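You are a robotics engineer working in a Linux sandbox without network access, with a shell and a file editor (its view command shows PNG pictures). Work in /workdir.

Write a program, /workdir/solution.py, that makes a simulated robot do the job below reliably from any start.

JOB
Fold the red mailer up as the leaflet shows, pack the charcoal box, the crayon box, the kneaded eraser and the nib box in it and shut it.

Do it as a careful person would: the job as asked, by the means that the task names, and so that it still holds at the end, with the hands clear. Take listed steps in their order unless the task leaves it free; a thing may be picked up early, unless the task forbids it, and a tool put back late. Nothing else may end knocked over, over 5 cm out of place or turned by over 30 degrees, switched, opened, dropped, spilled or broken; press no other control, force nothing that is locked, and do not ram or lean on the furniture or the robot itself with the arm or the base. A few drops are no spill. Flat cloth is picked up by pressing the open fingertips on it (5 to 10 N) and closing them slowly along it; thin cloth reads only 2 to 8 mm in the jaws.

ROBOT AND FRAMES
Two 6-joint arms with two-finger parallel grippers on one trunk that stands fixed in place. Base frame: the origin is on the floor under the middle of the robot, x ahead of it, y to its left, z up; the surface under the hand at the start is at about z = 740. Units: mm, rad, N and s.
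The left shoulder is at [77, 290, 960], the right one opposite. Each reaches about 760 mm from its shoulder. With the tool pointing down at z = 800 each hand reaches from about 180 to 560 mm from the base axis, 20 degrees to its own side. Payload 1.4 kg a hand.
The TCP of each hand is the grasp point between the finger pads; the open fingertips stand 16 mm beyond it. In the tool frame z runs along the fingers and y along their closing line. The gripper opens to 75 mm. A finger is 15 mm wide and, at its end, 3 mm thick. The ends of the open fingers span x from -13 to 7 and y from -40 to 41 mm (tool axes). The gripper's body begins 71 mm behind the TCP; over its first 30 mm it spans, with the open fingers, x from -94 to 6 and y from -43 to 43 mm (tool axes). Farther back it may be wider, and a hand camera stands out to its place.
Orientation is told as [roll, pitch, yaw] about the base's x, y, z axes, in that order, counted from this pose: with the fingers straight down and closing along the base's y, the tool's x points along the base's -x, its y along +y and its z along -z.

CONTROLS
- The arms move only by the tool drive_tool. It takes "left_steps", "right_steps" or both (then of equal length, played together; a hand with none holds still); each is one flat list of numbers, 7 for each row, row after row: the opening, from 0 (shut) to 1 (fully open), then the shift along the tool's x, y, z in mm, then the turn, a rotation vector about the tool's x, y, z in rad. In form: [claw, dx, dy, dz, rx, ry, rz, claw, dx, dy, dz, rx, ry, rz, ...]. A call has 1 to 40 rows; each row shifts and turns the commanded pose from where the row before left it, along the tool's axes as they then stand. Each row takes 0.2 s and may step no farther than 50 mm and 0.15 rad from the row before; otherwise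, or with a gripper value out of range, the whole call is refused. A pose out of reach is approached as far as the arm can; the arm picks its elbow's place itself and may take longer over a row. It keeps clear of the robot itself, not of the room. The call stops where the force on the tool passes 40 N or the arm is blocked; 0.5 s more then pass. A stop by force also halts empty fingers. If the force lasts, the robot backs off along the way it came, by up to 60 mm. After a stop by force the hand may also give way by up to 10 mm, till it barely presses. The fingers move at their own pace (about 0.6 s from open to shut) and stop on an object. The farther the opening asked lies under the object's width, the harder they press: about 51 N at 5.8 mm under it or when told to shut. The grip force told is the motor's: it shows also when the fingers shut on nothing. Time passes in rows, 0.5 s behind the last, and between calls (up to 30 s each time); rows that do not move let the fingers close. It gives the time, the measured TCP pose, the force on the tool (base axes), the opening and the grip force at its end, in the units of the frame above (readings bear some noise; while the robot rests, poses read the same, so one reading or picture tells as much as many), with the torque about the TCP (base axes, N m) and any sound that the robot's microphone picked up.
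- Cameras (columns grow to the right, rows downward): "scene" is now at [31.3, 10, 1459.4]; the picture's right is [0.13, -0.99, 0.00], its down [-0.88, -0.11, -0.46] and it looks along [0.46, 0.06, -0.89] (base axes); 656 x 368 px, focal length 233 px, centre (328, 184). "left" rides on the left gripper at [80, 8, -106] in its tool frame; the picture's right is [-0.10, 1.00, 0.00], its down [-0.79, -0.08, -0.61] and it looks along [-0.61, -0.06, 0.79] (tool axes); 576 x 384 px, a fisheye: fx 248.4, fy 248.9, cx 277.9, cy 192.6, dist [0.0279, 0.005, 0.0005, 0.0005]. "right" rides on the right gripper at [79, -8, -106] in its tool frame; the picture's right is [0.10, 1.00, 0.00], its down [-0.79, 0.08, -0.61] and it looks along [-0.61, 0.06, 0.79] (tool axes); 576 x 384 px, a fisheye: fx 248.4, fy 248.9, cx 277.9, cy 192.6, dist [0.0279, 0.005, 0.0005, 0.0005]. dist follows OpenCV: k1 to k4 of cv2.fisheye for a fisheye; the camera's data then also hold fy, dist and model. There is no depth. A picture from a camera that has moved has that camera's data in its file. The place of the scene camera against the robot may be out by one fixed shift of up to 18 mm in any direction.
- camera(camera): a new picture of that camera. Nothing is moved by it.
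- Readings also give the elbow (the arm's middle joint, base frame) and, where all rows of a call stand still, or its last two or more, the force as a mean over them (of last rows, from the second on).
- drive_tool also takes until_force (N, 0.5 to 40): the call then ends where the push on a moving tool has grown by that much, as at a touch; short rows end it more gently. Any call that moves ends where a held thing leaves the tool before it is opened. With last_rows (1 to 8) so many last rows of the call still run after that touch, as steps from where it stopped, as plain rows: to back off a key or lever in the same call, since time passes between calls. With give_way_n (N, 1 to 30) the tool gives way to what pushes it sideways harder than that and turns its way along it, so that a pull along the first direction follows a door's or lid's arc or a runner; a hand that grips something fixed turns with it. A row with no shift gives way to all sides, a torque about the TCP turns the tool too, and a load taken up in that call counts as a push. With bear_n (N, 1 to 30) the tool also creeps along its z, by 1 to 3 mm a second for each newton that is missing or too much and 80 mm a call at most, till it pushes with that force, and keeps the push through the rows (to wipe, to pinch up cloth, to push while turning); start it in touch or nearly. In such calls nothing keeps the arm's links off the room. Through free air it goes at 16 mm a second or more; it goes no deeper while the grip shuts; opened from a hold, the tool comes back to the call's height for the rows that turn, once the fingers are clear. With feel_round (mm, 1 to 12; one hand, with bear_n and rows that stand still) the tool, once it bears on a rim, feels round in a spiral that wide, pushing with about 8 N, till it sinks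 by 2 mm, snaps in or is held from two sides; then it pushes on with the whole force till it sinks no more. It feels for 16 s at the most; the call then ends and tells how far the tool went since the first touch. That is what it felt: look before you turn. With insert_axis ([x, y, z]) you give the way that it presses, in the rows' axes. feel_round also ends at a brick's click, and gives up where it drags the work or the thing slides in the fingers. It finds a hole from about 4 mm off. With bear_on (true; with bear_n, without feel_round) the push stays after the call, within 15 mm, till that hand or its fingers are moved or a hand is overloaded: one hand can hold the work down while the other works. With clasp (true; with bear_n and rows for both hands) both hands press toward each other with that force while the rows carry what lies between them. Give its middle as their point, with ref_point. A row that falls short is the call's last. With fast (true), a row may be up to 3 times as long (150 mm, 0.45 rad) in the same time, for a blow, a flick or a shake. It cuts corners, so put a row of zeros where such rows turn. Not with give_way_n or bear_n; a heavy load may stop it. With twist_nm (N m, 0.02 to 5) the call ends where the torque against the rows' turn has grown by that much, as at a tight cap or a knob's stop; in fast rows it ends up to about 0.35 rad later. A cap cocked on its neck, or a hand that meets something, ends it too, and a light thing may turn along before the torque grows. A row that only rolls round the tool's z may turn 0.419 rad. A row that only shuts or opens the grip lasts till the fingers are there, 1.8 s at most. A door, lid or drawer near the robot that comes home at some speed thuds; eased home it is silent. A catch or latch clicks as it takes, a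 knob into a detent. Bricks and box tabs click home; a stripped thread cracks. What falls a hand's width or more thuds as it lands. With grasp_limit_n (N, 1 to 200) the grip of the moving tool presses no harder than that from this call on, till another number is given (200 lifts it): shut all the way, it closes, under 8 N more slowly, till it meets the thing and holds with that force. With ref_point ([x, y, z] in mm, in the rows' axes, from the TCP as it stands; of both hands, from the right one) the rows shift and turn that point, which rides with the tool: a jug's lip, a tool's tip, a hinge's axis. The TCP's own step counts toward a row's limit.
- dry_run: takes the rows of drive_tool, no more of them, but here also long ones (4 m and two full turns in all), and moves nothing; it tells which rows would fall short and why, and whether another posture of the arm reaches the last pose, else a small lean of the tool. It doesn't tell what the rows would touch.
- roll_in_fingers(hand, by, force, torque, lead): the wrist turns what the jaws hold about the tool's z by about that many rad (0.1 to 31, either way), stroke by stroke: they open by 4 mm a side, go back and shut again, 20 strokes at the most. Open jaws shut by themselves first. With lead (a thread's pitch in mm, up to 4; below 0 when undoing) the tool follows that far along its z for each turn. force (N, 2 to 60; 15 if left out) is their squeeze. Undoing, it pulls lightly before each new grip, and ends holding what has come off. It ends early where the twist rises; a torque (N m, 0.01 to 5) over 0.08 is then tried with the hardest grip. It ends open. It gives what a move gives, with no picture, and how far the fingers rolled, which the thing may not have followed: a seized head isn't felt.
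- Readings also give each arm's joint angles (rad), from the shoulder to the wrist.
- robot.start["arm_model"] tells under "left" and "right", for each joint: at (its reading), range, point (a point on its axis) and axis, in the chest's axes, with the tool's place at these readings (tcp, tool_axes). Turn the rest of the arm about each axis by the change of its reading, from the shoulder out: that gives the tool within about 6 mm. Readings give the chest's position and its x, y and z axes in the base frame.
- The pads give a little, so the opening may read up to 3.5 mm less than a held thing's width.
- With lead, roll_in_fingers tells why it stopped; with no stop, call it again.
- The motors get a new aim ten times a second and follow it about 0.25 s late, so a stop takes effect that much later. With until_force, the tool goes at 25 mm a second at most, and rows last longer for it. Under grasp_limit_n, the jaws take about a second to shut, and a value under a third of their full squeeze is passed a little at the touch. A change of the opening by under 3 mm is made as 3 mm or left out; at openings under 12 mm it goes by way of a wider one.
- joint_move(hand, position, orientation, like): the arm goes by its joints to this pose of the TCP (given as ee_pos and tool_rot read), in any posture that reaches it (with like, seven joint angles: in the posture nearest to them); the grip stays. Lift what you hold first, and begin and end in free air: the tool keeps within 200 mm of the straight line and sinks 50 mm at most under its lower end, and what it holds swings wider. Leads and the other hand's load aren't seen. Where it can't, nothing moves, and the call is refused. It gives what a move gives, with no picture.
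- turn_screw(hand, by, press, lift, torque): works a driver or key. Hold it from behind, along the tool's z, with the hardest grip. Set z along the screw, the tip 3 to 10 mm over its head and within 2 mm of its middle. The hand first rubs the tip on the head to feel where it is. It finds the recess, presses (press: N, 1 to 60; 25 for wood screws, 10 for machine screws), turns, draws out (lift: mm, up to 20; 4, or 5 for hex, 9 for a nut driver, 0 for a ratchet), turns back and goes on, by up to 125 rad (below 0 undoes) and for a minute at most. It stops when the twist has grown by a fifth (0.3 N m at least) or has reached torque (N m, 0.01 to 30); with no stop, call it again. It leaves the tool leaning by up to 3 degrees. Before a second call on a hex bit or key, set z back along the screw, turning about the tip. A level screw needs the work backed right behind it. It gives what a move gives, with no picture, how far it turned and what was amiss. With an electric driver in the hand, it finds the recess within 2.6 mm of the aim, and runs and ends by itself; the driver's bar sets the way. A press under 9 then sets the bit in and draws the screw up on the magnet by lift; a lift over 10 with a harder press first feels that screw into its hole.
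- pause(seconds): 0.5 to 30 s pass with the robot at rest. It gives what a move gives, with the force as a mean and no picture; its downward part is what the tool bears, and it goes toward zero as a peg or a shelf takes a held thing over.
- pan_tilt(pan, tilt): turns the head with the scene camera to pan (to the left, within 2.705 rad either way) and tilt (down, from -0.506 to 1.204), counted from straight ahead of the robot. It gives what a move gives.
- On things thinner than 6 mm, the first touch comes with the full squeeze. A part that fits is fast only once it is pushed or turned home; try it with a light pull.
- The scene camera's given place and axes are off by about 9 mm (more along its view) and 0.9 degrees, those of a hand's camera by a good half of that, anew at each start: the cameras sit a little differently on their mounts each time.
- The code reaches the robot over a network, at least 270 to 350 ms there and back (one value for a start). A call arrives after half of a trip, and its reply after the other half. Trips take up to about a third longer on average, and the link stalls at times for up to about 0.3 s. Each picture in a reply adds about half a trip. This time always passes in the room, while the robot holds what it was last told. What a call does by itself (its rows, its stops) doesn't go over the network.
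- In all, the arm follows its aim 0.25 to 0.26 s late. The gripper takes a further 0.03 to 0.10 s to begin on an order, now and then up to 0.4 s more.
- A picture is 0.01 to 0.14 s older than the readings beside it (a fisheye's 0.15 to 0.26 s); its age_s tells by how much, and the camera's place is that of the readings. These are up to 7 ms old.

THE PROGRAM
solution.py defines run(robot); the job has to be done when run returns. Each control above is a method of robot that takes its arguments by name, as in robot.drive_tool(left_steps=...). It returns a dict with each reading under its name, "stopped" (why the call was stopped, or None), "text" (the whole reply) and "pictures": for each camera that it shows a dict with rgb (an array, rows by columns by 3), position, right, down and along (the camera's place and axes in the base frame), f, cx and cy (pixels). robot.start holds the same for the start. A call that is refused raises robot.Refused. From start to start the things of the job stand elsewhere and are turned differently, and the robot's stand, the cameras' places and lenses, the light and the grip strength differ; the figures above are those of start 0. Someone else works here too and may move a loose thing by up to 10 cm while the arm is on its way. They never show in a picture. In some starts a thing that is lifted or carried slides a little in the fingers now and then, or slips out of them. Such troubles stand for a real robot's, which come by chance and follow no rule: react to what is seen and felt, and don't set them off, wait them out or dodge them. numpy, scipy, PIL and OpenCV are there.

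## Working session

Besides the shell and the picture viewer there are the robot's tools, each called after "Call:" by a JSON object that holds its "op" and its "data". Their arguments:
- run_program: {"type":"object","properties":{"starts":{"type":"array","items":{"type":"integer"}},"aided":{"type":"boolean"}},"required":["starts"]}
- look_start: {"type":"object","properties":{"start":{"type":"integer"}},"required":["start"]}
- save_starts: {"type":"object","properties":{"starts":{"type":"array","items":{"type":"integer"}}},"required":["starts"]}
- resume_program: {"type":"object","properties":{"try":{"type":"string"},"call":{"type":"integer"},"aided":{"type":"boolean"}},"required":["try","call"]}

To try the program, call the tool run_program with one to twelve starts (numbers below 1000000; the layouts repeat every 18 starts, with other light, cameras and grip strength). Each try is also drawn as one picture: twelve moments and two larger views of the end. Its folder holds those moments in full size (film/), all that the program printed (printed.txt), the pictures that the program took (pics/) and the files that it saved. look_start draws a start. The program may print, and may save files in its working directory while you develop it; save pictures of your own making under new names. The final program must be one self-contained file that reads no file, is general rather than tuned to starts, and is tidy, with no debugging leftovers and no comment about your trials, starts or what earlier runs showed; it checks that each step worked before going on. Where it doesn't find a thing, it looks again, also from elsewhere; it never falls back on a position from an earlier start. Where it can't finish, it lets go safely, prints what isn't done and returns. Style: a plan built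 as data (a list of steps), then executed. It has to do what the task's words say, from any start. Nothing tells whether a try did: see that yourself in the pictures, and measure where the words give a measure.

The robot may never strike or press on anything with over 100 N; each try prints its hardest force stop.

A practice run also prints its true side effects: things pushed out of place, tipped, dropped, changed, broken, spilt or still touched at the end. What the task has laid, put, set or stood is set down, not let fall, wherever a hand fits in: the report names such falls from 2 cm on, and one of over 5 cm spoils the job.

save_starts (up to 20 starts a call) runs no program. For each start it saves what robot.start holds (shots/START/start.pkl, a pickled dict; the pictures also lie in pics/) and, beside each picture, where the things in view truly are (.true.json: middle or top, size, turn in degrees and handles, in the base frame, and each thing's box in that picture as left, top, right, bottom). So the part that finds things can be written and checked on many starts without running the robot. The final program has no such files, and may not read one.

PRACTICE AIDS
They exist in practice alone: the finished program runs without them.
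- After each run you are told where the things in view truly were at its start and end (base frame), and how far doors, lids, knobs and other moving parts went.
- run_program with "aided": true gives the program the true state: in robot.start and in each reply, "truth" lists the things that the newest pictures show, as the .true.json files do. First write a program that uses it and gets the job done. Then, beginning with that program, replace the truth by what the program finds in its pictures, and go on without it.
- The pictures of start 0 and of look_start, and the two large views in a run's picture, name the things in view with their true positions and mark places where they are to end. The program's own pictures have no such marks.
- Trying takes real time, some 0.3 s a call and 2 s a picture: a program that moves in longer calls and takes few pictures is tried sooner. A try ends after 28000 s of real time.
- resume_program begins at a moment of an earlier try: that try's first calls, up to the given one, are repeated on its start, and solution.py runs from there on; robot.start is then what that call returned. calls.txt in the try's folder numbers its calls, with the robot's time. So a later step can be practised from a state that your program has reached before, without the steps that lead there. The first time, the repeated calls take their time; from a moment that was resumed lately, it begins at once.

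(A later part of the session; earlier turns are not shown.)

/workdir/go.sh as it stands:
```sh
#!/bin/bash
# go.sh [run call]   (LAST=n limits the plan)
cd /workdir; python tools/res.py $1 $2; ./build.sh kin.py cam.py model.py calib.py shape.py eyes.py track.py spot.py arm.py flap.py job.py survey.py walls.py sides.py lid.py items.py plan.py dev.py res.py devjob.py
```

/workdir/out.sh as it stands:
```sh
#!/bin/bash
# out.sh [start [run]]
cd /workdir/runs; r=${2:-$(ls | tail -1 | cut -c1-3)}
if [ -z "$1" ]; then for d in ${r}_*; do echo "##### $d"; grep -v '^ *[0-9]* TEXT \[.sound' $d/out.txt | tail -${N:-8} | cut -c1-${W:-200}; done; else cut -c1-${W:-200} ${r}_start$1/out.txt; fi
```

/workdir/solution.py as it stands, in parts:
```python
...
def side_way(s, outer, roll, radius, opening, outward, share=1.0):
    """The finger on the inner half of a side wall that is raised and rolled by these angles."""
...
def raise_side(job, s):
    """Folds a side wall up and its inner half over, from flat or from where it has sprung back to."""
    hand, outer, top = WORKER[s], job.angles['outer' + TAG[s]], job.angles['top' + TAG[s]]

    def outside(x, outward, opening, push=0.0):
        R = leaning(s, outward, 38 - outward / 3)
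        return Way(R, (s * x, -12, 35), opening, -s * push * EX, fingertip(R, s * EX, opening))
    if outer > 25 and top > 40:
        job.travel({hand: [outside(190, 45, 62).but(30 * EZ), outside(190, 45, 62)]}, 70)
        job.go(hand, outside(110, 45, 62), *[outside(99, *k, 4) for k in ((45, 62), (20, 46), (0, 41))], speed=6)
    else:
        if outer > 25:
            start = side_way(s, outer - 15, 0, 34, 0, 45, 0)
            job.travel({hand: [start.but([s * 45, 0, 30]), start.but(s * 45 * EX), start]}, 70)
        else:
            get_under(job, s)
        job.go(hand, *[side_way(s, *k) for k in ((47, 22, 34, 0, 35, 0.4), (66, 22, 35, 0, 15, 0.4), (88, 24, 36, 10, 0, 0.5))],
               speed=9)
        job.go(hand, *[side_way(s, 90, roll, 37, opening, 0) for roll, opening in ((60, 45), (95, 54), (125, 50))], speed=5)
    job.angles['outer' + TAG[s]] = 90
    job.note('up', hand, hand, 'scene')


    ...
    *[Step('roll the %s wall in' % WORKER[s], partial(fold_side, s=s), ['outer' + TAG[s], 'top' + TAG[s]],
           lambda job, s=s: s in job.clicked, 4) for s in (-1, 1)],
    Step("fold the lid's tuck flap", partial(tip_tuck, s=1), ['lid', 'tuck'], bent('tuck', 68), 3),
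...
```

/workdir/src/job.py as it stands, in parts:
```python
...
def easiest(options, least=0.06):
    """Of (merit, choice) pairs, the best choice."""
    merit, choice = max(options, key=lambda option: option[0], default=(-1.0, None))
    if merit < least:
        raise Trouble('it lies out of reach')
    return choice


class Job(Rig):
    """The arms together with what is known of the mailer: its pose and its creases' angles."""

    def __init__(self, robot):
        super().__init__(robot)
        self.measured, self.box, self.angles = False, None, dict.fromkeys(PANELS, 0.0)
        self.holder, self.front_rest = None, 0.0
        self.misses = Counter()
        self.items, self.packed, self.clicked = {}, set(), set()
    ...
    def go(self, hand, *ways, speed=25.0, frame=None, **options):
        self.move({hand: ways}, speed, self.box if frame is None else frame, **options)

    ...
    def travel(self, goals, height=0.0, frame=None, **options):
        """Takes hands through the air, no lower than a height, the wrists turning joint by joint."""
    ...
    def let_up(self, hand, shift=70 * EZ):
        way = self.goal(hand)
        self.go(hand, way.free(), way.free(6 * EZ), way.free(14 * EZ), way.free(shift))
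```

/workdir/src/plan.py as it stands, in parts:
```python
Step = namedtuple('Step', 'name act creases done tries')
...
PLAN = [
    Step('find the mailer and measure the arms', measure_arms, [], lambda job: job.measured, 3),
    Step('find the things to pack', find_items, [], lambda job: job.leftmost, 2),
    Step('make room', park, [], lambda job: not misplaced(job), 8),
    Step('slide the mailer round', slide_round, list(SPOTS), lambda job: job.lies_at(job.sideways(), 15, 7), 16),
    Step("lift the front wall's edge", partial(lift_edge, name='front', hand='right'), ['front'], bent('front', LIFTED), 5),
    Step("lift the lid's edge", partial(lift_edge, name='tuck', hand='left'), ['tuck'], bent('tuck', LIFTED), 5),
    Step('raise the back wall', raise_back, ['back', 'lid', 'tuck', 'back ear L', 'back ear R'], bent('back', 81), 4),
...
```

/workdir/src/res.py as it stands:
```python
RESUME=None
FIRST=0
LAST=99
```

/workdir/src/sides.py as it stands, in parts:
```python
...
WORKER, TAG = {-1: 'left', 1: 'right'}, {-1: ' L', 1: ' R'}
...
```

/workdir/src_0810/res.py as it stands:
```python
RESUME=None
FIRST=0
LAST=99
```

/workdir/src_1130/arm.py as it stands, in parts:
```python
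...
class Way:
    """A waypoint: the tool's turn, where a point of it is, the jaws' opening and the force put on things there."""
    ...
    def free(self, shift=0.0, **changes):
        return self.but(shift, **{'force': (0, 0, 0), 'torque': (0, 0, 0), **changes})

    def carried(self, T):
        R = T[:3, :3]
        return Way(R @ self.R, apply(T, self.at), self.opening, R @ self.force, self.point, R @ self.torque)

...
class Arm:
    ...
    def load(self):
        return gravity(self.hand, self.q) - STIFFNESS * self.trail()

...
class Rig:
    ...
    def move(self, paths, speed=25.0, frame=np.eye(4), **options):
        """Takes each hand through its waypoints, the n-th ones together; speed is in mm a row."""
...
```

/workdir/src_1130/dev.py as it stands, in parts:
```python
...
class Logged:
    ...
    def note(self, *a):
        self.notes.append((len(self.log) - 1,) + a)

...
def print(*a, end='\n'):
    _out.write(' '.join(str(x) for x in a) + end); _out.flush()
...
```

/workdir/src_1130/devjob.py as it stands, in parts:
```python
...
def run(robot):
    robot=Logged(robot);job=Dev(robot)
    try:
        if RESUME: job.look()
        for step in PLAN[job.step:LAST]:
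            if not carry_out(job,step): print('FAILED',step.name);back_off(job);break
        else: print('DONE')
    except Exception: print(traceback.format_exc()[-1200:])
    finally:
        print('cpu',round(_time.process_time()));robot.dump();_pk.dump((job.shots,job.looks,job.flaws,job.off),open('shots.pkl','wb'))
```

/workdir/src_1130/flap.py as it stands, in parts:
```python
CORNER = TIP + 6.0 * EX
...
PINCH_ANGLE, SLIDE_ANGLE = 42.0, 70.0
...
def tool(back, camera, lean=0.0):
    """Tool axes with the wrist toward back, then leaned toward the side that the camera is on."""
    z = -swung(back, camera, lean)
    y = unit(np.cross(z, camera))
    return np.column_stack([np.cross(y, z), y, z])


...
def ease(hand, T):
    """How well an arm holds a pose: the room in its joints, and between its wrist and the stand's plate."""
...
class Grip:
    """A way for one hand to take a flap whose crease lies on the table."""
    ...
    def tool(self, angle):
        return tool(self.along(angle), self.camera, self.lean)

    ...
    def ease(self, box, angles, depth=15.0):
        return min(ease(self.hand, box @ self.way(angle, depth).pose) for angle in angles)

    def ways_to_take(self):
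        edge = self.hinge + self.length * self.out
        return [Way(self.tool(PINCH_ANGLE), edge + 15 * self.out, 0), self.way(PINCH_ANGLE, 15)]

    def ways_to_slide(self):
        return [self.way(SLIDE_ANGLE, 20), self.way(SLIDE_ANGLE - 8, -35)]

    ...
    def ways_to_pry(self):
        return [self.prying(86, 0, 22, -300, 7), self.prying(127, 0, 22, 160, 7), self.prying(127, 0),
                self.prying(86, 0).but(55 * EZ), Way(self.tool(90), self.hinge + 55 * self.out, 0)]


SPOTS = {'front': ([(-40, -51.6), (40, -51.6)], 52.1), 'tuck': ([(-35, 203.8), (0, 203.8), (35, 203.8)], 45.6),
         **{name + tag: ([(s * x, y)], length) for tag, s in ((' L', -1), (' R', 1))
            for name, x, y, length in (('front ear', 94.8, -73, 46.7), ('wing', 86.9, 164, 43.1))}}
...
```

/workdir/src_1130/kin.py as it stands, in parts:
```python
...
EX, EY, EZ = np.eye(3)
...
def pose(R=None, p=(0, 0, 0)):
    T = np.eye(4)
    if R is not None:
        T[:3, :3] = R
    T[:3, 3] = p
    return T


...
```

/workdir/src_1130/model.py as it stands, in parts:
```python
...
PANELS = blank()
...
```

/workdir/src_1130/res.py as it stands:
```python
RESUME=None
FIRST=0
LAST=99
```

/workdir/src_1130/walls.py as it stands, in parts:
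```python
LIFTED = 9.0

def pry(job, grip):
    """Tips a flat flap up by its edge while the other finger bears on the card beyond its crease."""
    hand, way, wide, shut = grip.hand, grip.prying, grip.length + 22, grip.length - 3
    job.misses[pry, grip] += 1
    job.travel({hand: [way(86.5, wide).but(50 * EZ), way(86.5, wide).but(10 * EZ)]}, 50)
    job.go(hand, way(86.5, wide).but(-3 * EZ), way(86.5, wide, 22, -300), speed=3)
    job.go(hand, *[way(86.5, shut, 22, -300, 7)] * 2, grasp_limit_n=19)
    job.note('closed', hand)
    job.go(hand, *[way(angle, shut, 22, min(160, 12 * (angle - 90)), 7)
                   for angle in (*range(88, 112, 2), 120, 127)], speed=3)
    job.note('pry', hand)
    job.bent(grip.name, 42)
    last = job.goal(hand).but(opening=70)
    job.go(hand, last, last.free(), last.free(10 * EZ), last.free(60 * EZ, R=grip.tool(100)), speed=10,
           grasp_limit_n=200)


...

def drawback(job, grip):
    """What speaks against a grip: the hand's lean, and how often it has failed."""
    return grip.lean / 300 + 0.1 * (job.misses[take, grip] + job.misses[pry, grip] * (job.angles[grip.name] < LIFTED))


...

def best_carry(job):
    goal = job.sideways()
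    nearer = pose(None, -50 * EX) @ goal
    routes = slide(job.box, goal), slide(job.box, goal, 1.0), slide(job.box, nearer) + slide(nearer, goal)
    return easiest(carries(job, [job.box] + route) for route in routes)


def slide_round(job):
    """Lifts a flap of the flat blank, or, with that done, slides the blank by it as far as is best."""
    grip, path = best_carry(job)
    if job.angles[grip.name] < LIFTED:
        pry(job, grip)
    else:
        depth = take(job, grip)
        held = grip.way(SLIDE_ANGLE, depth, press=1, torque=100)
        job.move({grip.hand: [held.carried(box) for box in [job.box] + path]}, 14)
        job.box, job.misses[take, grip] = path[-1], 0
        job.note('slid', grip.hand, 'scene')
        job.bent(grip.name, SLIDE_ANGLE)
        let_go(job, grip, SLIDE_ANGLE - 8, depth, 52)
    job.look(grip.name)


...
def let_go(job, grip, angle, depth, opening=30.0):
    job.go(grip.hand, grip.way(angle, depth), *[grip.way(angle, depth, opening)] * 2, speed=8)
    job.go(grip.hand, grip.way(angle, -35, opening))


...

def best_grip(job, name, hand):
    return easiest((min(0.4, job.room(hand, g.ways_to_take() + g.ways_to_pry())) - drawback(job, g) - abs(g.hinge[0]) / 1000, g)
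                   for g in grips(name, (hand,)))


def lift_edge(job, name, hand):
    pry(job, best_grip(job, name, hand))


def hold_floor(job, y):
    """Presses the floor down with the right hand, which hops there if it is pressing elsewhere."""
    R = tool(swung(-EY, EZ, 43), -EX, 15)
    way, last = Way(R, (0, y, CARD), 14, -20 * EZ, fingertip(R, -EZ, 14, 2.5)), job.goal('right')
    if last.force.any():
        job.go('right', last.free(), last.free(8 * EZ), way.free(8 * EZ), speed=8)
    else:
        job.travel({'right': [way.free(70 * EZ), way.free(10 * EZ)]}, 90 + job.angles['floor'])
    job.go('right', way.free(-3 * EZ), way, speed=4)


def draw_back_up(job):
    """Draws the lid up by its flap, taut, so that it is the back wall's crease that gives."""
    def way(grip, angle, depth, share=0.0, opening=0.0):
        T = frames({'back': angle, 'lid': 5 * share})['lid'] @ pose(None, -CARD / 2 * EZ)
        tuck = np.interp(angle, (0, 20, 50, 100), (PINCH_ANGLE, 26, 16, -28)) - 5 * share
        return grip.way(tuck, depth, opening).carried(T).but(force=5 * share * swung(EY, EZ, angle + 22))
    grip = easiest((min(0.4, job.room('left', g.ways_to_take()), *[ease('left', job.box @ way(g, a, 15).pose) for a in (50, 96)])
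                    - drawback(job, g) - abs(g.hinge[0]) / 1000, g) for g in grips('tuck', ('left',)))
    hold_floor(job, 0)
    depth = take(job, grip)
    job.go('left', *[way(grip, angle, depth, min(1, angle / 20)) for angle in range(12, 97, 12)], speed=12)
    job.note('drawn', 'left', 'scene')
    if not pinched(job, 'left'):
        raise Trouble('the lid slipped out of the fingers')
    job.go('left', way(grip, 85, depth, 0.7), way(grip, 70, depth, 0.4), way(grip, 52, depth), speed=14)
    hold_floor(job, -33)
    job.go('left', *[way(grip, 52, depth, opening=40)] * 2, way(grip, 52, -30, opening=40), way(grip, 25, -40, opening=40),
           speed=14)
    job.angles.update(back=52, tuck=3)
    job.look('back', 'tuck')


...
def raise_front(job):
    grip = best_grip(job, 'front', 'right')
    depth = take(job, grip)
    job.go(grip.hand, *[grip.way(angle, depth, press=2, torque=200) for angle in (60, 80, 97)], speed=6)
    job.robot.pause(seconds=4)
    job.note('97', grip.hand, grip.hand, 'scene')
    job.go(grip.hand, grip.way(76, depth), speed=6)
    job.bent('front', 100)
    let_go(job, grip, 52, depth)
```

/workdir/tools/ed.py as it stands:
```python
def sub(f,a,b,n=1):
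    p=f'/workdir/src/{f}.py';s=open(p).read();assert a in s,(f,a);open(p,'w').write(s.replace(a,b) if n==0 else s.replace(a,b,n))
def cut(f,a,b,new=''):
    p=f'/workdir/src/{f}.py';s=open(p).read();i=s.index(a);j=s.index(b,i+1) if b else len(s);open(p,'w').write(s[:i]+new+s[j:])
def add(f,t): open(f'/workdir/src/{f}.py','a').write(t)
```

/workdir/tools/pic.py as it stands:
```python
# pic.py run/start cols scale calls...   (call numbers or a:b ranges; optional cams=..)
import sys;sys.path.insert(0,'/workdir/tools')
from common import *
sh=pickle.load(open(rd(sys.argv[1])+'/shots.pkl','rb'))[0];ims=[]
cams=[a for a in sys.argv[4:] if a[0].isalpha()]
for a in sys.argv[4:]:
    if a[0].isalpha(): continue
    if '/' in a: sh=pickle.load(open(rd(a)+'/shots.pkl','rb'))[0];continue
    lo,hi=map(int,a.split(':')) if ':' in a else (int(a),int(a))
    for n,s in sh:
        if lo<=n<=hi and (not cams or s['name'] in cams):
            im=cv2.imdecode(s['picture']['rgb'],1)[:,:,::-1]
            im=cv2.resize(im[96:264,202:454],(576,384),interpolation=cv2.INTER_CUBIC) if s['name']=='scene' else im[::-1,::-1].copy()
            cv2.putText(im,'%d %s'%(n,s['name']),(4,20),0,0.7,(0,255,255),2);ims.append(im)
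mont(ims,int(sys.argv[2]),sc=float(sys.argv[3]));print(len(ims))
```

```bash
cd /workdir && cp src_1130/sides.py src/sides.py && python - <<'E'
import sys;sys.path.insert(0,'tools')
from ed import *
cut('walls','def drawback(','def best_carry(','''def cost(job, grip, room, act):
    """What speaks against a grip: little room, the hand's lean, and how often it has failed."""
    return (0.25 / room) ** 2 + grip.lean / (12 if act is pry else 75) + job.misses[act, grip] if room > 0.03 else np.inf


def best_grip(job, name, act, hands=HANDS, box=None):
    """The cost of the best grip to pry or to take a flap with, and that grip."""
    return min(((cost(job, g, min(0.4, job.room(g.hand, g.ways_to_pry() if act is pry else g.ways_to_take(), box)), act), g)
                for g in grips(name) if g.hand in hands), key=lambda option: option[0])


def carries(job, poses):
    """The cheapest way to slide the flat blank through poses, flap by flap: its cost, first grip and first stretch."""
    best = [(np.inf, None)] * (len(poses) - 1) + [(0.0, None)]
    for i, name in product(range(len(poses) - 2, -1, -1), SPOTS):
        lifting = 0 if job.angles[name] >= LIFTED else SPOTS[name][2] + best_grip(job, name, pry, box=poses[i])[0] / 4
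        for grip in grips(name) if lifting < np.inf else ():
            least = min(0.4, job.room(grip.hand, grip.ways_to_take(), poses[i]))
            for j in range(i + 1, len(poses)):
                least = least > 0.03 and min(least, job.room(grip.hand, grip.ways_to_slide(), poses[j]))
                if least < 0.03:
                    break
                total = best[j][0] + 1 + lifting + cost(job, grip, least, take)
                best[i] = min(best[i], (total, (grip, poses[i + 1:j + 1])), key=lambda plan: plan[0])
    return best[0]


''')
sub('walls','return easiest(carries(','return cheapest(carries(')
sub('walls','''        pry(job, grip)
    else:''','''        lift_edge(job, grip.name)
    else:''')
sub('walls','''        held = grip.way(SLIDE_ANGLE, depth, press=1, torque=100)
        job.move({grip.hand: [held.carried(box) for box in [job.box] + path]}, 14)
        job.box, job.misses[take, grip] = path[-1], 0
''','''        held, path = grip.way(SLIDE_ANGLE, depth, press=1, torque=100), [box @ pose(None, 10 * grip.out) for box in path]
        job.move({grip.hand: [held.carried(box) for box in [job.box] + path]}, 14)
        job.box, job.misses[take, grip] = path[-1], 0
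''')
sub('walls','''        let_go(job, grip, SLIDE_ANGLE - 8, depth, 52)
''','''        let_go(job, grip, SLIDE_ANGLE - 8, depth, 52)
        job.box = job.box @ pose(None, -10 * grip.out)
''')
cut('walls','def best_grip(job, name, hand):','def hold_floor(','''def lift_edge(job, name):
    pry(job, cheapest([best_grip(job, name, pry)]))


def press_flat(job, name):
    """Presses a bent flap down again, with one fingertip on each side of its crease."""
    grip = cheapest([best_grip(job, name, pry)])
    way = Way(grip.tool(90), grip.hinge + 3 * grip.out + EZ, 56, -18 * EZ, CORNER)
    job.travel({grip.hand: [way.free(60 * EZ), way.free(28 * EZ)]}, 60)
    job.go(grip.hand, way.free(-3 * EZ), *[way] * 15, speed=4)
    job.note('flat', grip.hand, grip.hand, 'scene')
    job.angles[name] = 15
    job.let_up(grip.hand)


''')
sub('walls','''    grip = easiest((min(0.4, job.room('left', g.ways_to_take()), *[ease('left', job.box @ way(g, a, 15).pose) for a in (50, 96)])
                    - drawback(job, g) - abs(g.hinge[0]) / 1000, g) for g in grips('tuck', ('left',)))
''','''
    def room(grip):
        return min(0.4, job.room('left', grip.ways_to_take()), *[ease('left', job.box @ way(grip, a, 15).pose) for a in (50, 96)])
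    grip = cheapest((cost(job, g, room(g), take) + abs(g.hinge[0]) / 200, g) for g in grips('tuck') if g.hand == 'left')
''')
sub('walls',"grip = best_grip(job, 'front', 'right')","grip = cheapest([best_grip(job, 'front', take, ['right'])])")
sub('job','''class Job(''','''def cheapest(options):
    return easiest(((-cost, choice) for cost, choice in options), -1e6)


class Job(''')
sub('job','default=(-1.0, None)','default=(-np.inf, None)')
cut('flap','SPOTS = ',None,'''SPOTS = {'front': ([(-40, -51.6), (40, -51.6)], 52.1, 0), 'tuck': ([(-35, 203.8), (0, 203.8), (35, 203.8)], 45.6, 0),
         **{name + tag: ([(s * x, y)], length, bother) for tag, s in ((' L', -1), (' R', 1))
            for name, x, y, length, bother in (('front ear', 94.8, -73, 46.7, 1), ('wing', 86.9, 164, 43.1, 8))}}


@cache
def grips(name):
    hinges, length, _ = SPOTS[name]
    return [Grip(hand, name, hinge + 4 * camera * PANELS[name][2][:2], length, camera, lean)
            for hand in HANDS for hinge in hinges for camera in (-1, 1) for lean in (0, 8, 19, 32)]
''')
sub('plan',"partial(lift_edge, name='front', hand='right')","partial(lift_edge, name='front')")
sub('plan',"partial(lift_edge, name='tuck', hand='left')","partial(lift_edge, name='tuck')")
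sub('plan','''    Step("lift the front wall''','''    *[Step('press the %s wing flat' % WORKER[s], partial(press_flat, name='wing' + TAG[s]), ['wing' + TAG[s]],
           lambda job, s=s: job.angles['wing' + TAG[s]] < 25, 2) for s in (-1, 1)],
    Step("lift the front wall''')
sub('devjob',"for step in PLAN[job.step:LAST]:","for step in PLAN[[p.name for p in PLAN].index(FROM) if FROM else job.step:LAST]:")
E
sed -i "s/LAST=%s\\\\n'%(st,n,os.environ.get('LAST','99'))/LAST=%s\\\\nFROM=%r\\\\n'%(st,n,os.environ.get('LAST','99'),os.environ.get('FROM'))/" tools/res.py; FROM='press the left wing flat' LAST=17 ./go.sh 87/13 216; tail -c 100 src/res.py; python - <<'E'
import pickle
log=pickle.load(open('/workdir/runs/087_start13/log.pkl','rb'))[0]
for i,(n,k,r) in enumerate(log):
    if n=='drive_tool' and 216<i<229: print(i,len(k.get('right_steps',[]))//7,r['time_s'],r['right_ee_pos'],r['right_force'],r['right_grip_width'],r['right_joint angles'])
E
```

```text
0\x00\x00\x00\x00\x00\x00\x00\xf0?\x94t\x94buuu.'
FIRST=216
LAST=17
FROM='press the left wing flat'
217 12 614.0 [431.3, -125.1, 771.5] [-0.9, -0.3, 1.6] 14.0 [0.119, 0.822, 0.0, 1.81, 0.25, 0.737, 0.218]
218 11 617.0 [431.5, -126.8, 758.1] [0.0, -0.5, 20.9] 12.5 [0.119, 0.853, 0.0, 1.808, 0.223, 0.75, 0.211]
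219 0 621.1 [431.5, -126.8, 758.1] [-1.1, -0.8, 21.4] 12.5 [0.119, 0.853, 0.0, 1.808, 0.223, 0.749, 0.211]
220 0 626.6 [431.1, -126.7, 758.1] [-0.3, 0.1, 22.8] 12.5 [0.12, 0.852, 0.0, 1.808, 0.225, 0.749, 0.197]
222 0 633.2 [430.8, -126.3, 758.5] [-1.2, 0.8, 21.6] 12.5 [0.12, 0.852, 0.0, 1.808, 0.225, 0.749, 0.199]
224 0 636.8 [430.8, -126.2, 758.5] [-0.8, -0.4, 23.4] 12.5 [0.12, 0.852, 0.0, 1.808, 0.225, 0.749, 0.199]
225 14 640.4 [442.4, -159.6, 771.3] [-2.4, 1.1, 0.8] 14.0 [0.033, 0.85, 0.0, 1.74, 0.374, 0.721, 0.101]
226 10 643.3 [443.3, -161.5, 759.9] [0.1, 0.3, 20.8] 12.5 [0.033, 0.873, 0.0, 1.742, 0.342, 0.74, 0.096]
227 0 644.4 [441.9, -158.1, 764.9] [1.2, 1.1, 1.8] 14.0 [0.033, 0.873, 0.0, 1.744, 0.346, 0.705, 0.103]
228 0 647.2 [442.5, -158.7, 763.7] [-0.4, 0.1, 1.9] 14.0 [0.033, 0.871, 0.0, 1.744, 0.346, 0.714, 0.103]
```

Call:
{"op": "resume_program", "data": {"try": "087_start13", "call": 216, "aided": true}}

```text
start 13: the program ran to its end; ended at 1170 s after 230 calls; force stops 0; side effects: kit box front is still touched; picture: runs/090_start13/film.png
truly, at the start (base frame, mm): red mailer middle [410.0, -9.0, 741.0], turned -172.0 degrees; charcoal box middle [511.0, 220.0, 748.0], turned -67.0 degrees; red mailer inside top [411.0, -13.0, 743.0], turned -172.0 degrees; crayon box middle [605.0, -222.0, 748.0], turned 176.0 degrees; kneaded eraser middle [362.0, 239.0, 748.0], turned -34.0 degrees; nib box middle [453.0, -325.0, 748.0], turned -81.0 degrees; red mailer right back ear middle [305.0, -102.0, 741.0], turned to 0.0 degrees (shut 90.0, open 0.0); red mailer right lid wing middle [327.0, -178.0, 741.0], turned to 0.0 degrees (shut 90.0, open 0.0); red mailer right outer wall middle [286.0, -27.0, 741.0],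 turned to -0.0 degrees (shut 90.0, open 0.0); red mailer right wall top middle [257.0, -31.0, 741.0], turned to -0.0 degrees (shut 90.0, open 0.0); red mailer front wall middle [399.0, 68.0, 741.0], turned to 0.0 degrees (shut 90.0, open 0.0); red mailer right inner wall middle [228.0, -35.0, 741.0], turned to -0.0 degrees (shut 90.0, open 0.0); red mailer back wall middle [421.0, -87.0, 741.0], turned to -0.0 degrees (shut 90.0, open 0.0); red mailer lid middle [432.0, -162.0, 741.0], turned to -0.0 degrees (shut 90.0, open 0.0); red mailer right front ear middle [283.0, 50.0, 741.0], turned to -0.0 degrees (shut 90.0, open 0.0); red mailer tuck flap middle [442.0, -234.0, 741.0], turned to -0.0 degrees (shut 90.0, open 0.0)
truly, at the end (base frame, mm): red mailer middle [407.0, 3.0, 742.0], turned -90.0 degrees; charcoal box middle [511.0, 220.0, 748.0], turned -67.0 degrees; red mailer inside top [411.0, 3.0, 743.0], turned -90.0 degrees; crayon box middle [599.0, -281.0, 748.0], turned -150.0 degrees; kneaded eraser middle [381.0, 304.0, 748.0], turned 1.0 degrees; nib box middle [460.0, -360.0, 748.0], turned 31.0 degrees; red mailer left inner wall middle [407.0, 94.0, 768.0], turned to 85.8 degrees (shut 90.0, open 0.0); red mailer left wall top middle [407.0, 98.0, 794.0], turned to 93.4 degrees (shut 90.0, open 0.0); red mailer left outer wall middle [407.0, 102.0, 768.0], turned to 89.5 degrees (shut 90.0, open 0.0); red mailer front wall middle [356.0, 3.0, 768.0], turned to 90.2 degrees (shut 90.0, open 0.0); red mailer left lid wing middle [452.0, 108.0, 845.0], turned to 20.3 degrees (shut 90.0, open 0.0); red mailer back wall middle [459.0, 3.0, 768.0], turned to 89.4 degrees (shut 90.0, open 0.0); red mailer lid middle [459.0, 3.0, 844.0], turned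 to 0.9 degrees (shut 90.0, open 0.0); red mailer right front ear middle [379.0, -92.0, 767.0], turned to 89.4 degrees (shut 90.0, open 0.0); red mailer right inner wall middle [408.0, -88.0, 768.0], turned to 85.2 degrees (shut 90.0, open 0.0); red mailer right wall top middle [408.0, -92.0, 794.0], turned to 94.0 degrees (shut 90.0, open 0.0)
truly, parts that move: red mailer right back ear turns from 90 (shut) to 0 (open) degrees: 0 at the start, -31.2 to 143 on the way, 89.4 at the end; red mailer right lid wing turns from 90 (shut) to 0 (open) degrees: 0 at the start, 0 to 0.3 on the way, 0.3 at the end; red mailer right outer wall turns from 90 (shut) to 0 (open) degrees: -0 at the start, -0 to 90.5 on the way, 89.5 at the end; red mailer right wall top turns from 90 (shut) to 0 (open) degrees: -0 at the start, -0 to 94 on the way, 94 at the end; red mailer front wall turns from 90 (shut) to 0 (open) degrees: 0 at the start, 0 to 94.5 on the way, 90.2 at the end; red mailer right inner wall turns from 90 (shut) to 0 (open) degrees: -0 at the start, -0 to 111.3 on the way, 85.2 at the end; red mailer back wall turns from 90 (shut) to 0 (open) degrees: -0 at the start, -0.8 to 147.6 on the way, 89.4 at the end; red mailer lid turns from 90 (shut) to 0 (open) degrees: -0 at the start, -14.6 to 5.9 on the way, 0.9 at the end
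```

```bash
cd /workdir && N=75 W=170 ./out.sh | grep -v 'ear [lr] \|ear in'
```

```text
##### 090_start13
 219 look q 0.93 moved [0 0 0]  | true [ 0 -1  0]  
== 219 press the left wing flat t=609
 221 flat l off [-2  0  1] F [  0   0 -19] w 56.2 | true [ 1 -4 -1]  {'wing L': 0}
 229 look q 0.93 moved [ 2 -3 -1] {'wing L': 10} | true [-1 -1  0]  
== 229 raise the back wall t=632
 233 taken l off [7 2 2] F [ 1 -2 -2] w 2.0 | true [0 0 1]  {'tuck': 41, 'wing L': 12}
 235 drawn l off [7 5 3] F [-1 -2  5] w 2.0 | true [0 0 1]  {'tuck': -28, 'lid': 6, 'back': 94}
 244 look q 0.89 moved [-1 -4  1] {'back': 43, 'tuck': 3} | true [-1 -2  0]  {'back': 44}
 246 under l off [ 0  3 -4] F [ 0 -1 -1] w 0.0 | true [-1 -2  0]  {'tuck': 4, 'lid': 1, 'back': 53}
 248 110 l off [-1 -1 -3] F [ 0 -4 -2] w 0.0 | true [-1 -2  0]  {'back': 109}
 251 164 l off [-2  3 12] F [  1  -8 -19] w 0.0 | true [-1 -2  0]  {'tuck': -5, 'lid': -15, 'back ear R': -31, 'back': 148, 'back ear L': -31}
 260 look q 0.85 moved [-1 -1  0] {'back': 85, 'lid': 0, 'tuck': -3, 'back ear L': -15, 'back ear R': -14} | true [ 0 -1  0]  {'lid': -1, 'back': 85, 'back ear L': -15}
== 260 raise the front wall t=720
 262 taken r off [0 4 2] F [ 0 -1 -1] w 2.7 | true [-1  4  0] z 2 tilt 1 {'front': 39}
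 265 97 r off [0 1 2] F [ 0 -1 -2] w 2.7 | true [-1  0  1]  {'front': 94}
 275 look q 0.83 moved [-1  1  1] {'front': 54} | true [ 0 -1  0]  {'front': 53}
== 275 turn the front wall to the robot t=756
 285 look q 0.90 moved [ 3 -3  0]  | true [ 1 -1  0]  
 291 look q 0.91 moved [ 2 -1  0] {'front': 82} | true [ 1 -2  0]  {'front': 82}
 299 look q 0.91 moved [0 0 0] {'front ear R': 87} | true [ 0 -2  0]  {'front ear R': 87}
 307 look q 0.89 moved [0 0 0] {'back': 78, 'back ear R': 87} | true [ 0 -2  0]  
 316 look q 0.90 moved [-1 -2  0] {'front': 53} | true [1 0 0]  
 322 look q 0.91 moved [0 0 0] {'front': 83} | true [ 2 -1  0]  {'back ear R': 82}
 330 look q 0.91 moved [0 0 0] {'front ear L': 85} | true [ 1 -1  0]  {'front ear L': 85}
 338 look q 0.91 moved [0 0 0] {'back ear L': 81} | true [ 2 -1  0]  
== 338 roll the left wall in t=920
 341 square l off [0 2 0] F [0 0 0] w 0.0 | true [ 2 -1  0]  {'wing L': 19, 'front': 89, 'back ear L': 81}
 348 look q 0.91 moved [-1  0  0] {'front': 90, 'back': 89, 'wing L': 18} | true [ 2 -1  0]  {'back': 88}
 354 up l off [ 5 -7 -5] F [-1  0 -2] w 49.9 | true [0 3 1]  {'front ear L': 89, 'outer L': 87, 'top L': 83, 'back ear L': 89, 'inner L': 44}
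 357 168 l off [ 5 -7 -3] F [-3  1 -4] w 26.1 | true [0 3 1]  {'top L': 86, 'inner L': 78}
 361 TEXT ['stopped in row 3 (left hand): the held thing left the tool; the commanded p']
 364 TEXT ['stopped in row 13 (left hand): the held thing left the tool; the commanded ']
 364 stroke l off [ 0 -2 10] F [ 1  5 -8] w 8.6 | true [0 4 0]  {'outer L': 90, 'top L': 70, 'inner L': 110}
 366 stroke l off [ 0 -5  2] F [ 0  3 -3] w 8.6 | true [1 4 0]  
 368 stroke l off [ 1  1 11] F [ 1  5 -9] w 9.0 | true [1 4 0]  {'top L': 73, 'inner L': 108}
 370 off l off [0 0 0] F [0 0 0] w 32.0 | true [1 4 0]  
 375 look q 0.81 moved [0 6 0] {'back': 84, 'outer L': 91, 'top L': 12, 'inner L': 12} | true [ 1 -2  0]  {'back': 83}
== 375 roll the left wall in t=1004
 378 square l off [-1  2  0] F [ 0  0 -1] w 0.0 | true [ 1 -2  0]  {'wing L': 22}
 385 look q 0.81 moved [-1  0  0] {'back': 92} | true [ 2 -2  0]  {'back': 91}
 388 up l off [ -7 -18 -17] F [ 0  0 -1] w 49.9 | true [ 2 -2  0]  
 391 168 l off [-5 -9 -7] F [-2  1 -3] w 26.1 | true [ 2 -2  0]  
 394 stroke l off [ 1  2 12] F [ 1  5 -9] w 9.0 | true [1 0 0]  
 396 stroke l off [ 1 -9 -5] F [-1  1  2] w 9.4 | true [ 1 -1  0]  {'top L': 77, 'inner L': 104}
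 398 TEXT ['heard: click']
 398 stroke l off [1 1 2] F [ 0  0 -1] w 9.4 | true [ 1 -1  0]  {'top L': 82, 'inner L': 98}
 400 off l off [ 2 -1  1] F [ 0  1 -1] w 32.4 | true [ 1 -1  0]  
 402 pressed l off [ 0 -1  1] F [  0   0 -24] w 0.0 | true [ 1 -1  0]  {'top L': 94, 'inner L': 86}
 408 look q 0.82 moved [0 1 0] {'back': 91, 'outer L': 91, 'top L': 12, 'inner L': 12} | true [ 1 -2  0]  
== 408 roll the right wall in t=1087
 417 look q 0.91 moved [ 0 -1  0] {'front': 90} | true [ 1 -2  0]  
 423 look q 0.87 moved [0 2 0] {'front': 90} | true [ 0 -3  0]  
 430 up r off [-8 -6 -3] F [ 1  1 -4] w 49.9 | true [-2 -3  0]  {'back ear R': 89, 'outer R': 84, 'top R': 81, 'inner R': 45}
 433 168 r off [-9 -4 -1] F [ 4  1 -4] w 26.5 | true [-2 -3  0]  {'outer R': 89, 'top R': 91, 'inner R': 71}
 436 TEXT ['heard: click']
 436 stroke r off [-3 -2  0] F [1 0 1] w 9.4 | true [-1 -2  0]  {'top R': 82, 'inner R': 98}
 438 off r off [-2 -1 -1] F [ 0  1 -1] w 32.4 | true [-1 -2  0]  
 440 pressed r off [2 0 1] F [  0   0 -24] w 0.0 | true [-1 -2  0]  {'front ear R': 90, 'top R': 94, 'inner R': 85}
 446 look q 0.90 moved [-1  1  0] {'back': 90, 'outer R': 89, 'top R': 54, 'inner R': 54} ERR top R -40 | true [ 0 -3  0]  
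DONE
cpu 33
```

```bash
cd /workdir && python - <<'E'
import sys;sys.path.insert(0,'tools')
from ed import *
sub('sides','''((47, 22, 34, 0, 35, 0.4), (66, 22, 35, 0, 15, 0.4), (88, 24, 36, 10, 0, 0.5))''','''((47, 22, 34, 0, 35, 0.4), (66, 22, 30, 0, 15, 0.4), (88, 24, 24, 10, 0, 0.5))''')
sub('sides','''side_way(s, 90, roll, 37, opening, 0) for roll, opening in ((60, 45), (95, 54), (125, 50))]''','''side_way(s, 90, *k, 0) for k in ((60, 25, 38), (95, 28, 46), (125, 33, 47))]''')
E
FROM='roll the left wall in' LAST=16 ./go.sh 87/13 323; sed -i 's/lambda job, s=s: s in job.clicked, 4)/lambda job, s=s: s in job.clicked, 1)/' solution.py
```

```text
(no output)
```

Call:
{"op": "resume_program", "data": {"try": "087_start13", "call": 323, "aided": true}}

```text
start 13: the program ran to its end; ended at 1007 s after 45 calls; force stops 1, the hardest at 40 N; side effects: none; picture: runs/091_start13/film.png
truly, at the start (base frame, mm): red mailer middle [410.0, -9.0, 741.0], turned -172.0 degrees; charcoal box middle [511.0, 220.0, 748.0], turned -67.0 degrees; red mailer inside top [411.0, -13.0, 743.0], turned -172.0 degrees; crayon box middle [605.0, -222.0, 748.0], turned 176.0 degrees; kneaded eraser middle [362.0, 239.0, 748.0], turned -34.0 degrees; nib box middle [453.0, -325.0, 748.0], turned -81.0 degrees; red mailer right back ear middle [305.0, -102.0, 741.0], turned to 0.0 degrees (shut 90.0, open 0.0); red mailer right lid wing middle [327.0, -178.0, 741.0], turned to 0.0 degrees (shut 90.0, open 0.0); red mailer right outer wall middle [286.0, -27.0, 741.0], turned to -0.0 degrees (shut 90.0, open 0.0); red mailer right wall top middle [257.0, -31.0, 741.0], turned to -0.0 degrees (shut 90.0, open 0.0); red mailer front wall middle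 [399.0, 68.0, 741.0], turned to 0.0 degrees (shut 90.0, open 0.0); red mailer right inner wall middle [228.0, -35.0, 741.0], turned to -0.0 degrees (shut 90.0, open 0.0); red mailer back wall middle [421.0, -87.0, 741.0], turned to -0.0 degrees (shut 90.0, open 0.0); red mailer lid middle [432.0, -162.0, 741.0], turned to -0.0 degrees (shut 90.0, open 0.0); red mailer right front ear middle [283.0, 50.0, 741.0], turned to -0.0 degrees (shut 90.0, open 0.0); red mailer tuck flap middle [442.0, -234.0, 741.0], turned to -0.0 degrees (shut 90.0, open 0.0)
truly, at the end (base frame, mm): red mailer middle [427.0, 4.0, 741.0], turned -85.0 degrees; charcoal box middle [511.0, 220.0, 748.0], turned -67.0 degrees; red mailer inside top [431.0, 5.0, 743.0], turned -85.0 degrees; crayon box middle [599.0, -281.0, 748.0], turned -150.0 degrees; kneaded eraser middle [381.0, 304.0, 748.0], turned 1.0 degrees; nib box middle [460.0, -360.0, 748.0], turned 31.0 degrees; red mailer left wall top middle [417.0, 135.0, 787.0], turned to 34.3 degrees (shut 90.0, open 0.0); red mailer left inner wall middle [419.0, 112.0, 800.0], turned to 71.7 degrees (shut 90.0, open 0.0); red mailer right inner wall middle [442.0, -179.0, 742.0], turned to -0.0 degrees (shut 90.0, open 0.0); red mailer left front ear middle [372.0, 97.0, 775.0], turned to 84.6 degrees (shut 90.0, open 0.0); red mailer left outer wall middle [418.0, 119.0, 762.0], turned to 51.7 degrees (shut 90.0, open 0.0); red mailer left lid wing middle [479.0, 106.0, 847.0], turned to 57.3 degrees (shut 90.0, open 0.0); red mailer right wall top middle [439.0, -150.0, 742.0], turned to -0.0 degrees (shut 90.0, open 0.0); red mailer right front ear middle [387.0, -96.0, 775.0], turned to 86.0 degrees (shut 90.0, open 0.0); red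 mailer left back ear middle [453.0, 105.0, 770.0], turned to 81.1 degrees (shut 90.0, open 0.0); red mailer right outer wall middle [437.0, -120.0, 742.0], turned to 0.6 degrees (shut 90.0, open 0.0)
truly, parts that move: red mailer right back ear turns from 90 (shut) to 0 (open) degrees: 0 at the start, -53.3 to 142.7 on the way, 81.4 at the end; red mailer right lid wing turns from 90 (shut) to 0 (open) degrees: 0 at the start, 0 to 0.3 on the way, 0.3 at the end; red mailer right outer wall turns from 90 (shut) to 0 (open) degrees: -0 at the start, -0 to 6.9 on the way, 0.6 at the end; red mailer right wall top turns from 90 (shut) to 0 (open) degrees: -0 at the start, -0 to -0 on the way, -0 at the end; red mailer front wall turns from 90 (shut) to 0 (open) degrees: 0 at the start, 0 to 94.9 on the way, 54.1 at the end; red mailer right inner wall turns from 90 (shut) to 0 (open) degrees: -0 at the start, -0 to -0 on the way, -0 at the end; red mailer back wall turns from 90 (shut) to 0 (open) degrees: -0 at the start, -0 to 153.3 on the way, 80.3 at the end; red mailer lid turns from 90 (shut) to 0 (open) degrees: -0 at the start, -21.3 to 5.9 on the way, -7 at the end
```

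```bash
cd /workdir && N=75 W=170 ./out.sh | grep -v 'ear [lr] \|ear in\|left the tool'
```

```text
##### 091_start13
 325 look q 0.90 moved [0 0 0]  | true [ 2 -1  0]  
== 325 roll the left wall in t=904
 328 square l off [-1  4  0] F [ 1  0 -1] w 0.0 | true [ 2 -1  0]  {'front': 89, 'back ear L': 81}
 335 look q 0.91 moved [0 0 0] {'front': 90, 'back': 92} | true [ 2 -1  0]  {'back': 91}
 341 up l off [ 8 -6 -5] F [-1  0 -2] w 45.6 | true [0 2 1]  {'wing L': 57, 'front ear L': 89, 'outer L': 89, 'top L': 65, 'back ear L': 94, 'inner L': 61}
 345 168 l off [1 0 0] F [ 0 -2  4] w 26.1 | true [0 2 1]  {'top L': 56, 'back ear L': 89, 'inner L': 99}
 350 stroke l off [-3 -7 -9] F [-1 -2  6] w 9.0 | true [-3  0  1]  {'top L': 59, 'inner L': 120}
 353 stroke l off [0 0 0] F [0 0 0] w 9.4 | true [-3  1  1]  
 355 stroke l off [-2 -3  7] F [ 1  4 -7] w 8.6 | true [-2  3  0]  
 357 off l off [ 0 -1  0] F [ 0  0 -1] w 32.4 | true [-2  3  0]  {'front ear L': 85, 'outer L': 52, 'top L': 34, 'back ear L': 81, 'inner L': 72}
 362 look q 0.88 moved [-3  5  0] {'back': 80, 'outer L': 52, 'top L': 60, 'inner L': 60, 'wing L': 50} | true [ 2 -2  0]  {'back': 80}
FAILED roll the left wall in
cpu 5
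```

```bash
cd /workdir && cp src_1130/sides.py src/sides.py; grep -H "seek.*\['[lr]'\]" runs/08*_start*/out.txt | cut -c6-140; grep -c "make room\|pack the" runs/08[0-7]*_start*/out.txt | grep -v ':0'; W=170 ./out.sh 16 087 | sed -n '/pack the kne/,$p' | grep -v "left the tool"
```

```text
087_start13/out.txt:    seek nib box ['r'] 0.17 [ 462.  -314.    -1.4] err [0. 0. 0.]
087_start16/out.txt:    seek kneaded eraser ['l'] 0.0 [409.   14.   -3.1] err [202. -22. -48.]
087_start3/out.txt:    seek kneaded eraser ['l'] 0.56 [542.  114.   -2.4] err [1. 3. 0.]
087_start4/out.txt:    seek charcoal box ['l'] 0.7 [586.  139.   -0.6] err [ 2. -0. -2.]
087_start4/out.txt:    seek kneaded eraser ['l'] 1.32 [661.   40.   -1.5] err [5. 8. 1.]
087_start4/out.txt:    seek charcoal box ['l'] 0.6 [545. 202.   0.] err [22. -1. -2.]
runs/087_start13/out.txt:4
runs/087_start16/out.txt:7
runs/087_start3/out.txt:6
runs/087_start4/out.txt:9
runs/087_start8/out.txt:5
runs/087_start9/out.txt:2
== 390 pack the kneaded eraser t=1047
 398 look q 0.87 moved [0 0 0] {'front': 91} | true [-1 -2  0]  {'wing L': 96}
    seek kneaded eraser ['s', 'l', 'r'] 1.02 [548.  153.    0.9] err [ 6. -5.  4.]
    seek kneaded eraser ['l'] 0.0 [409.   14.   -3.1] err [202. -22. -48.]
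    seek kneaded eraser ['s'] -0.0 [610.   23.    1.3] err [ 65. 126.  22.]
 414 look q 0.85 moved [122 -28  15] {'lid': -29, 'wing L': 90} | true [-1  0  0]  {'wing L': 92, 'lid': -30}
== 414 pack the nib box t=1097
 423 look q 0.86 moved [ 2 -1  0]  | true [ 0 -1  0]  
 429 look q 0.87 moved [ 1 -2 -1] {'front': 91} | true [ 0 -2  0] z 1 tilt 1 
 437 look q 0.88 moved [ 0 -3  0] {'front': 91} | true [ 0 -1  0]  
 452 look q 0.86 moved [0 1 0]  | true [-2 -1  0]  
== 452 pack the charcoal box t=1179
    seek charcoal box ['s', 'l', 'r'] 0.57 [447. 297.  -0.] err [ 1. -4. -2.]
    seek charcoal box ['s', 'l', 'r'] 0.58 [446. 298.  -0.] err [-0. -3. -2.]
 474 look q 0.82 moved [-1  2  0]  | true [ 0 -1  0]  
== 474 pack the crayon box t=1227
 489 look q 0.83 moved [1 0 0]  | true [-1 -1  0]  
== 489 shut the lid t=1260
 491 hold l off [ 0 -1 -1] F [  0   0 -18] w 0.0 | true [-1 -1  0]  
 494 touch r off [ 2 -1 -3] F [0 0 0] w 74.1 | true [-1 -2  0]  
 497 lid0 r off [-2  0  3] F [ 0 -2  0] w 74.1 | true [-1 -2  0]  {'lid': -2}
 500 lid51 r off [ 0 -3 -2] F [ 0 -2 -2] w 74.1 | true [ 0 -4 -1]  {'lid': 51}
 503 squeezed r off [ 3 -8 -5] F [ 0  1 -2] w 32.2 | true [  1 -10  -5]  {'lid': 58, 'tuck': 127}
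 506 in r off [ 2 -8  1] F [ 0  2 -6] w 32.5 | true [  1 -10  -5]  {'lid': 69, 'tuck': 124}
 509 free r off [ 2 -4 -1] F [ 0  1 -4] w 45.0 | true [  1 -10  -5]  {'lid': 72, 'tuck': 103}
 512 down r off [1 2 3] F [ 0  0 -4] w 44.7 | true [  1 -10  -5]  {'lid': 84, 'tuck': 95}
 515 press r off [ 1  3 -3] F [ 0  0 -9] w 44.7 | true [  1 -10  -5]  {'lid': 91, 'tuck': 88}
 518 press r off [ 1  3 -2] F [  0   0 -19] w 44.7 | true [  1 -10  -5]  
 526 look q 0.90 moved [ 3 -9 -5] {'lid': 91, 'tuck': 84} ERR tuck -4 | true [-1 -1  0]  
DONE
cpu 134
```

```bash
cd /workdir && python tools/pic.py 87/16 3 0.8 396 400:401 412:414 439 450 487:489 87/3 444
```

```text
12
```

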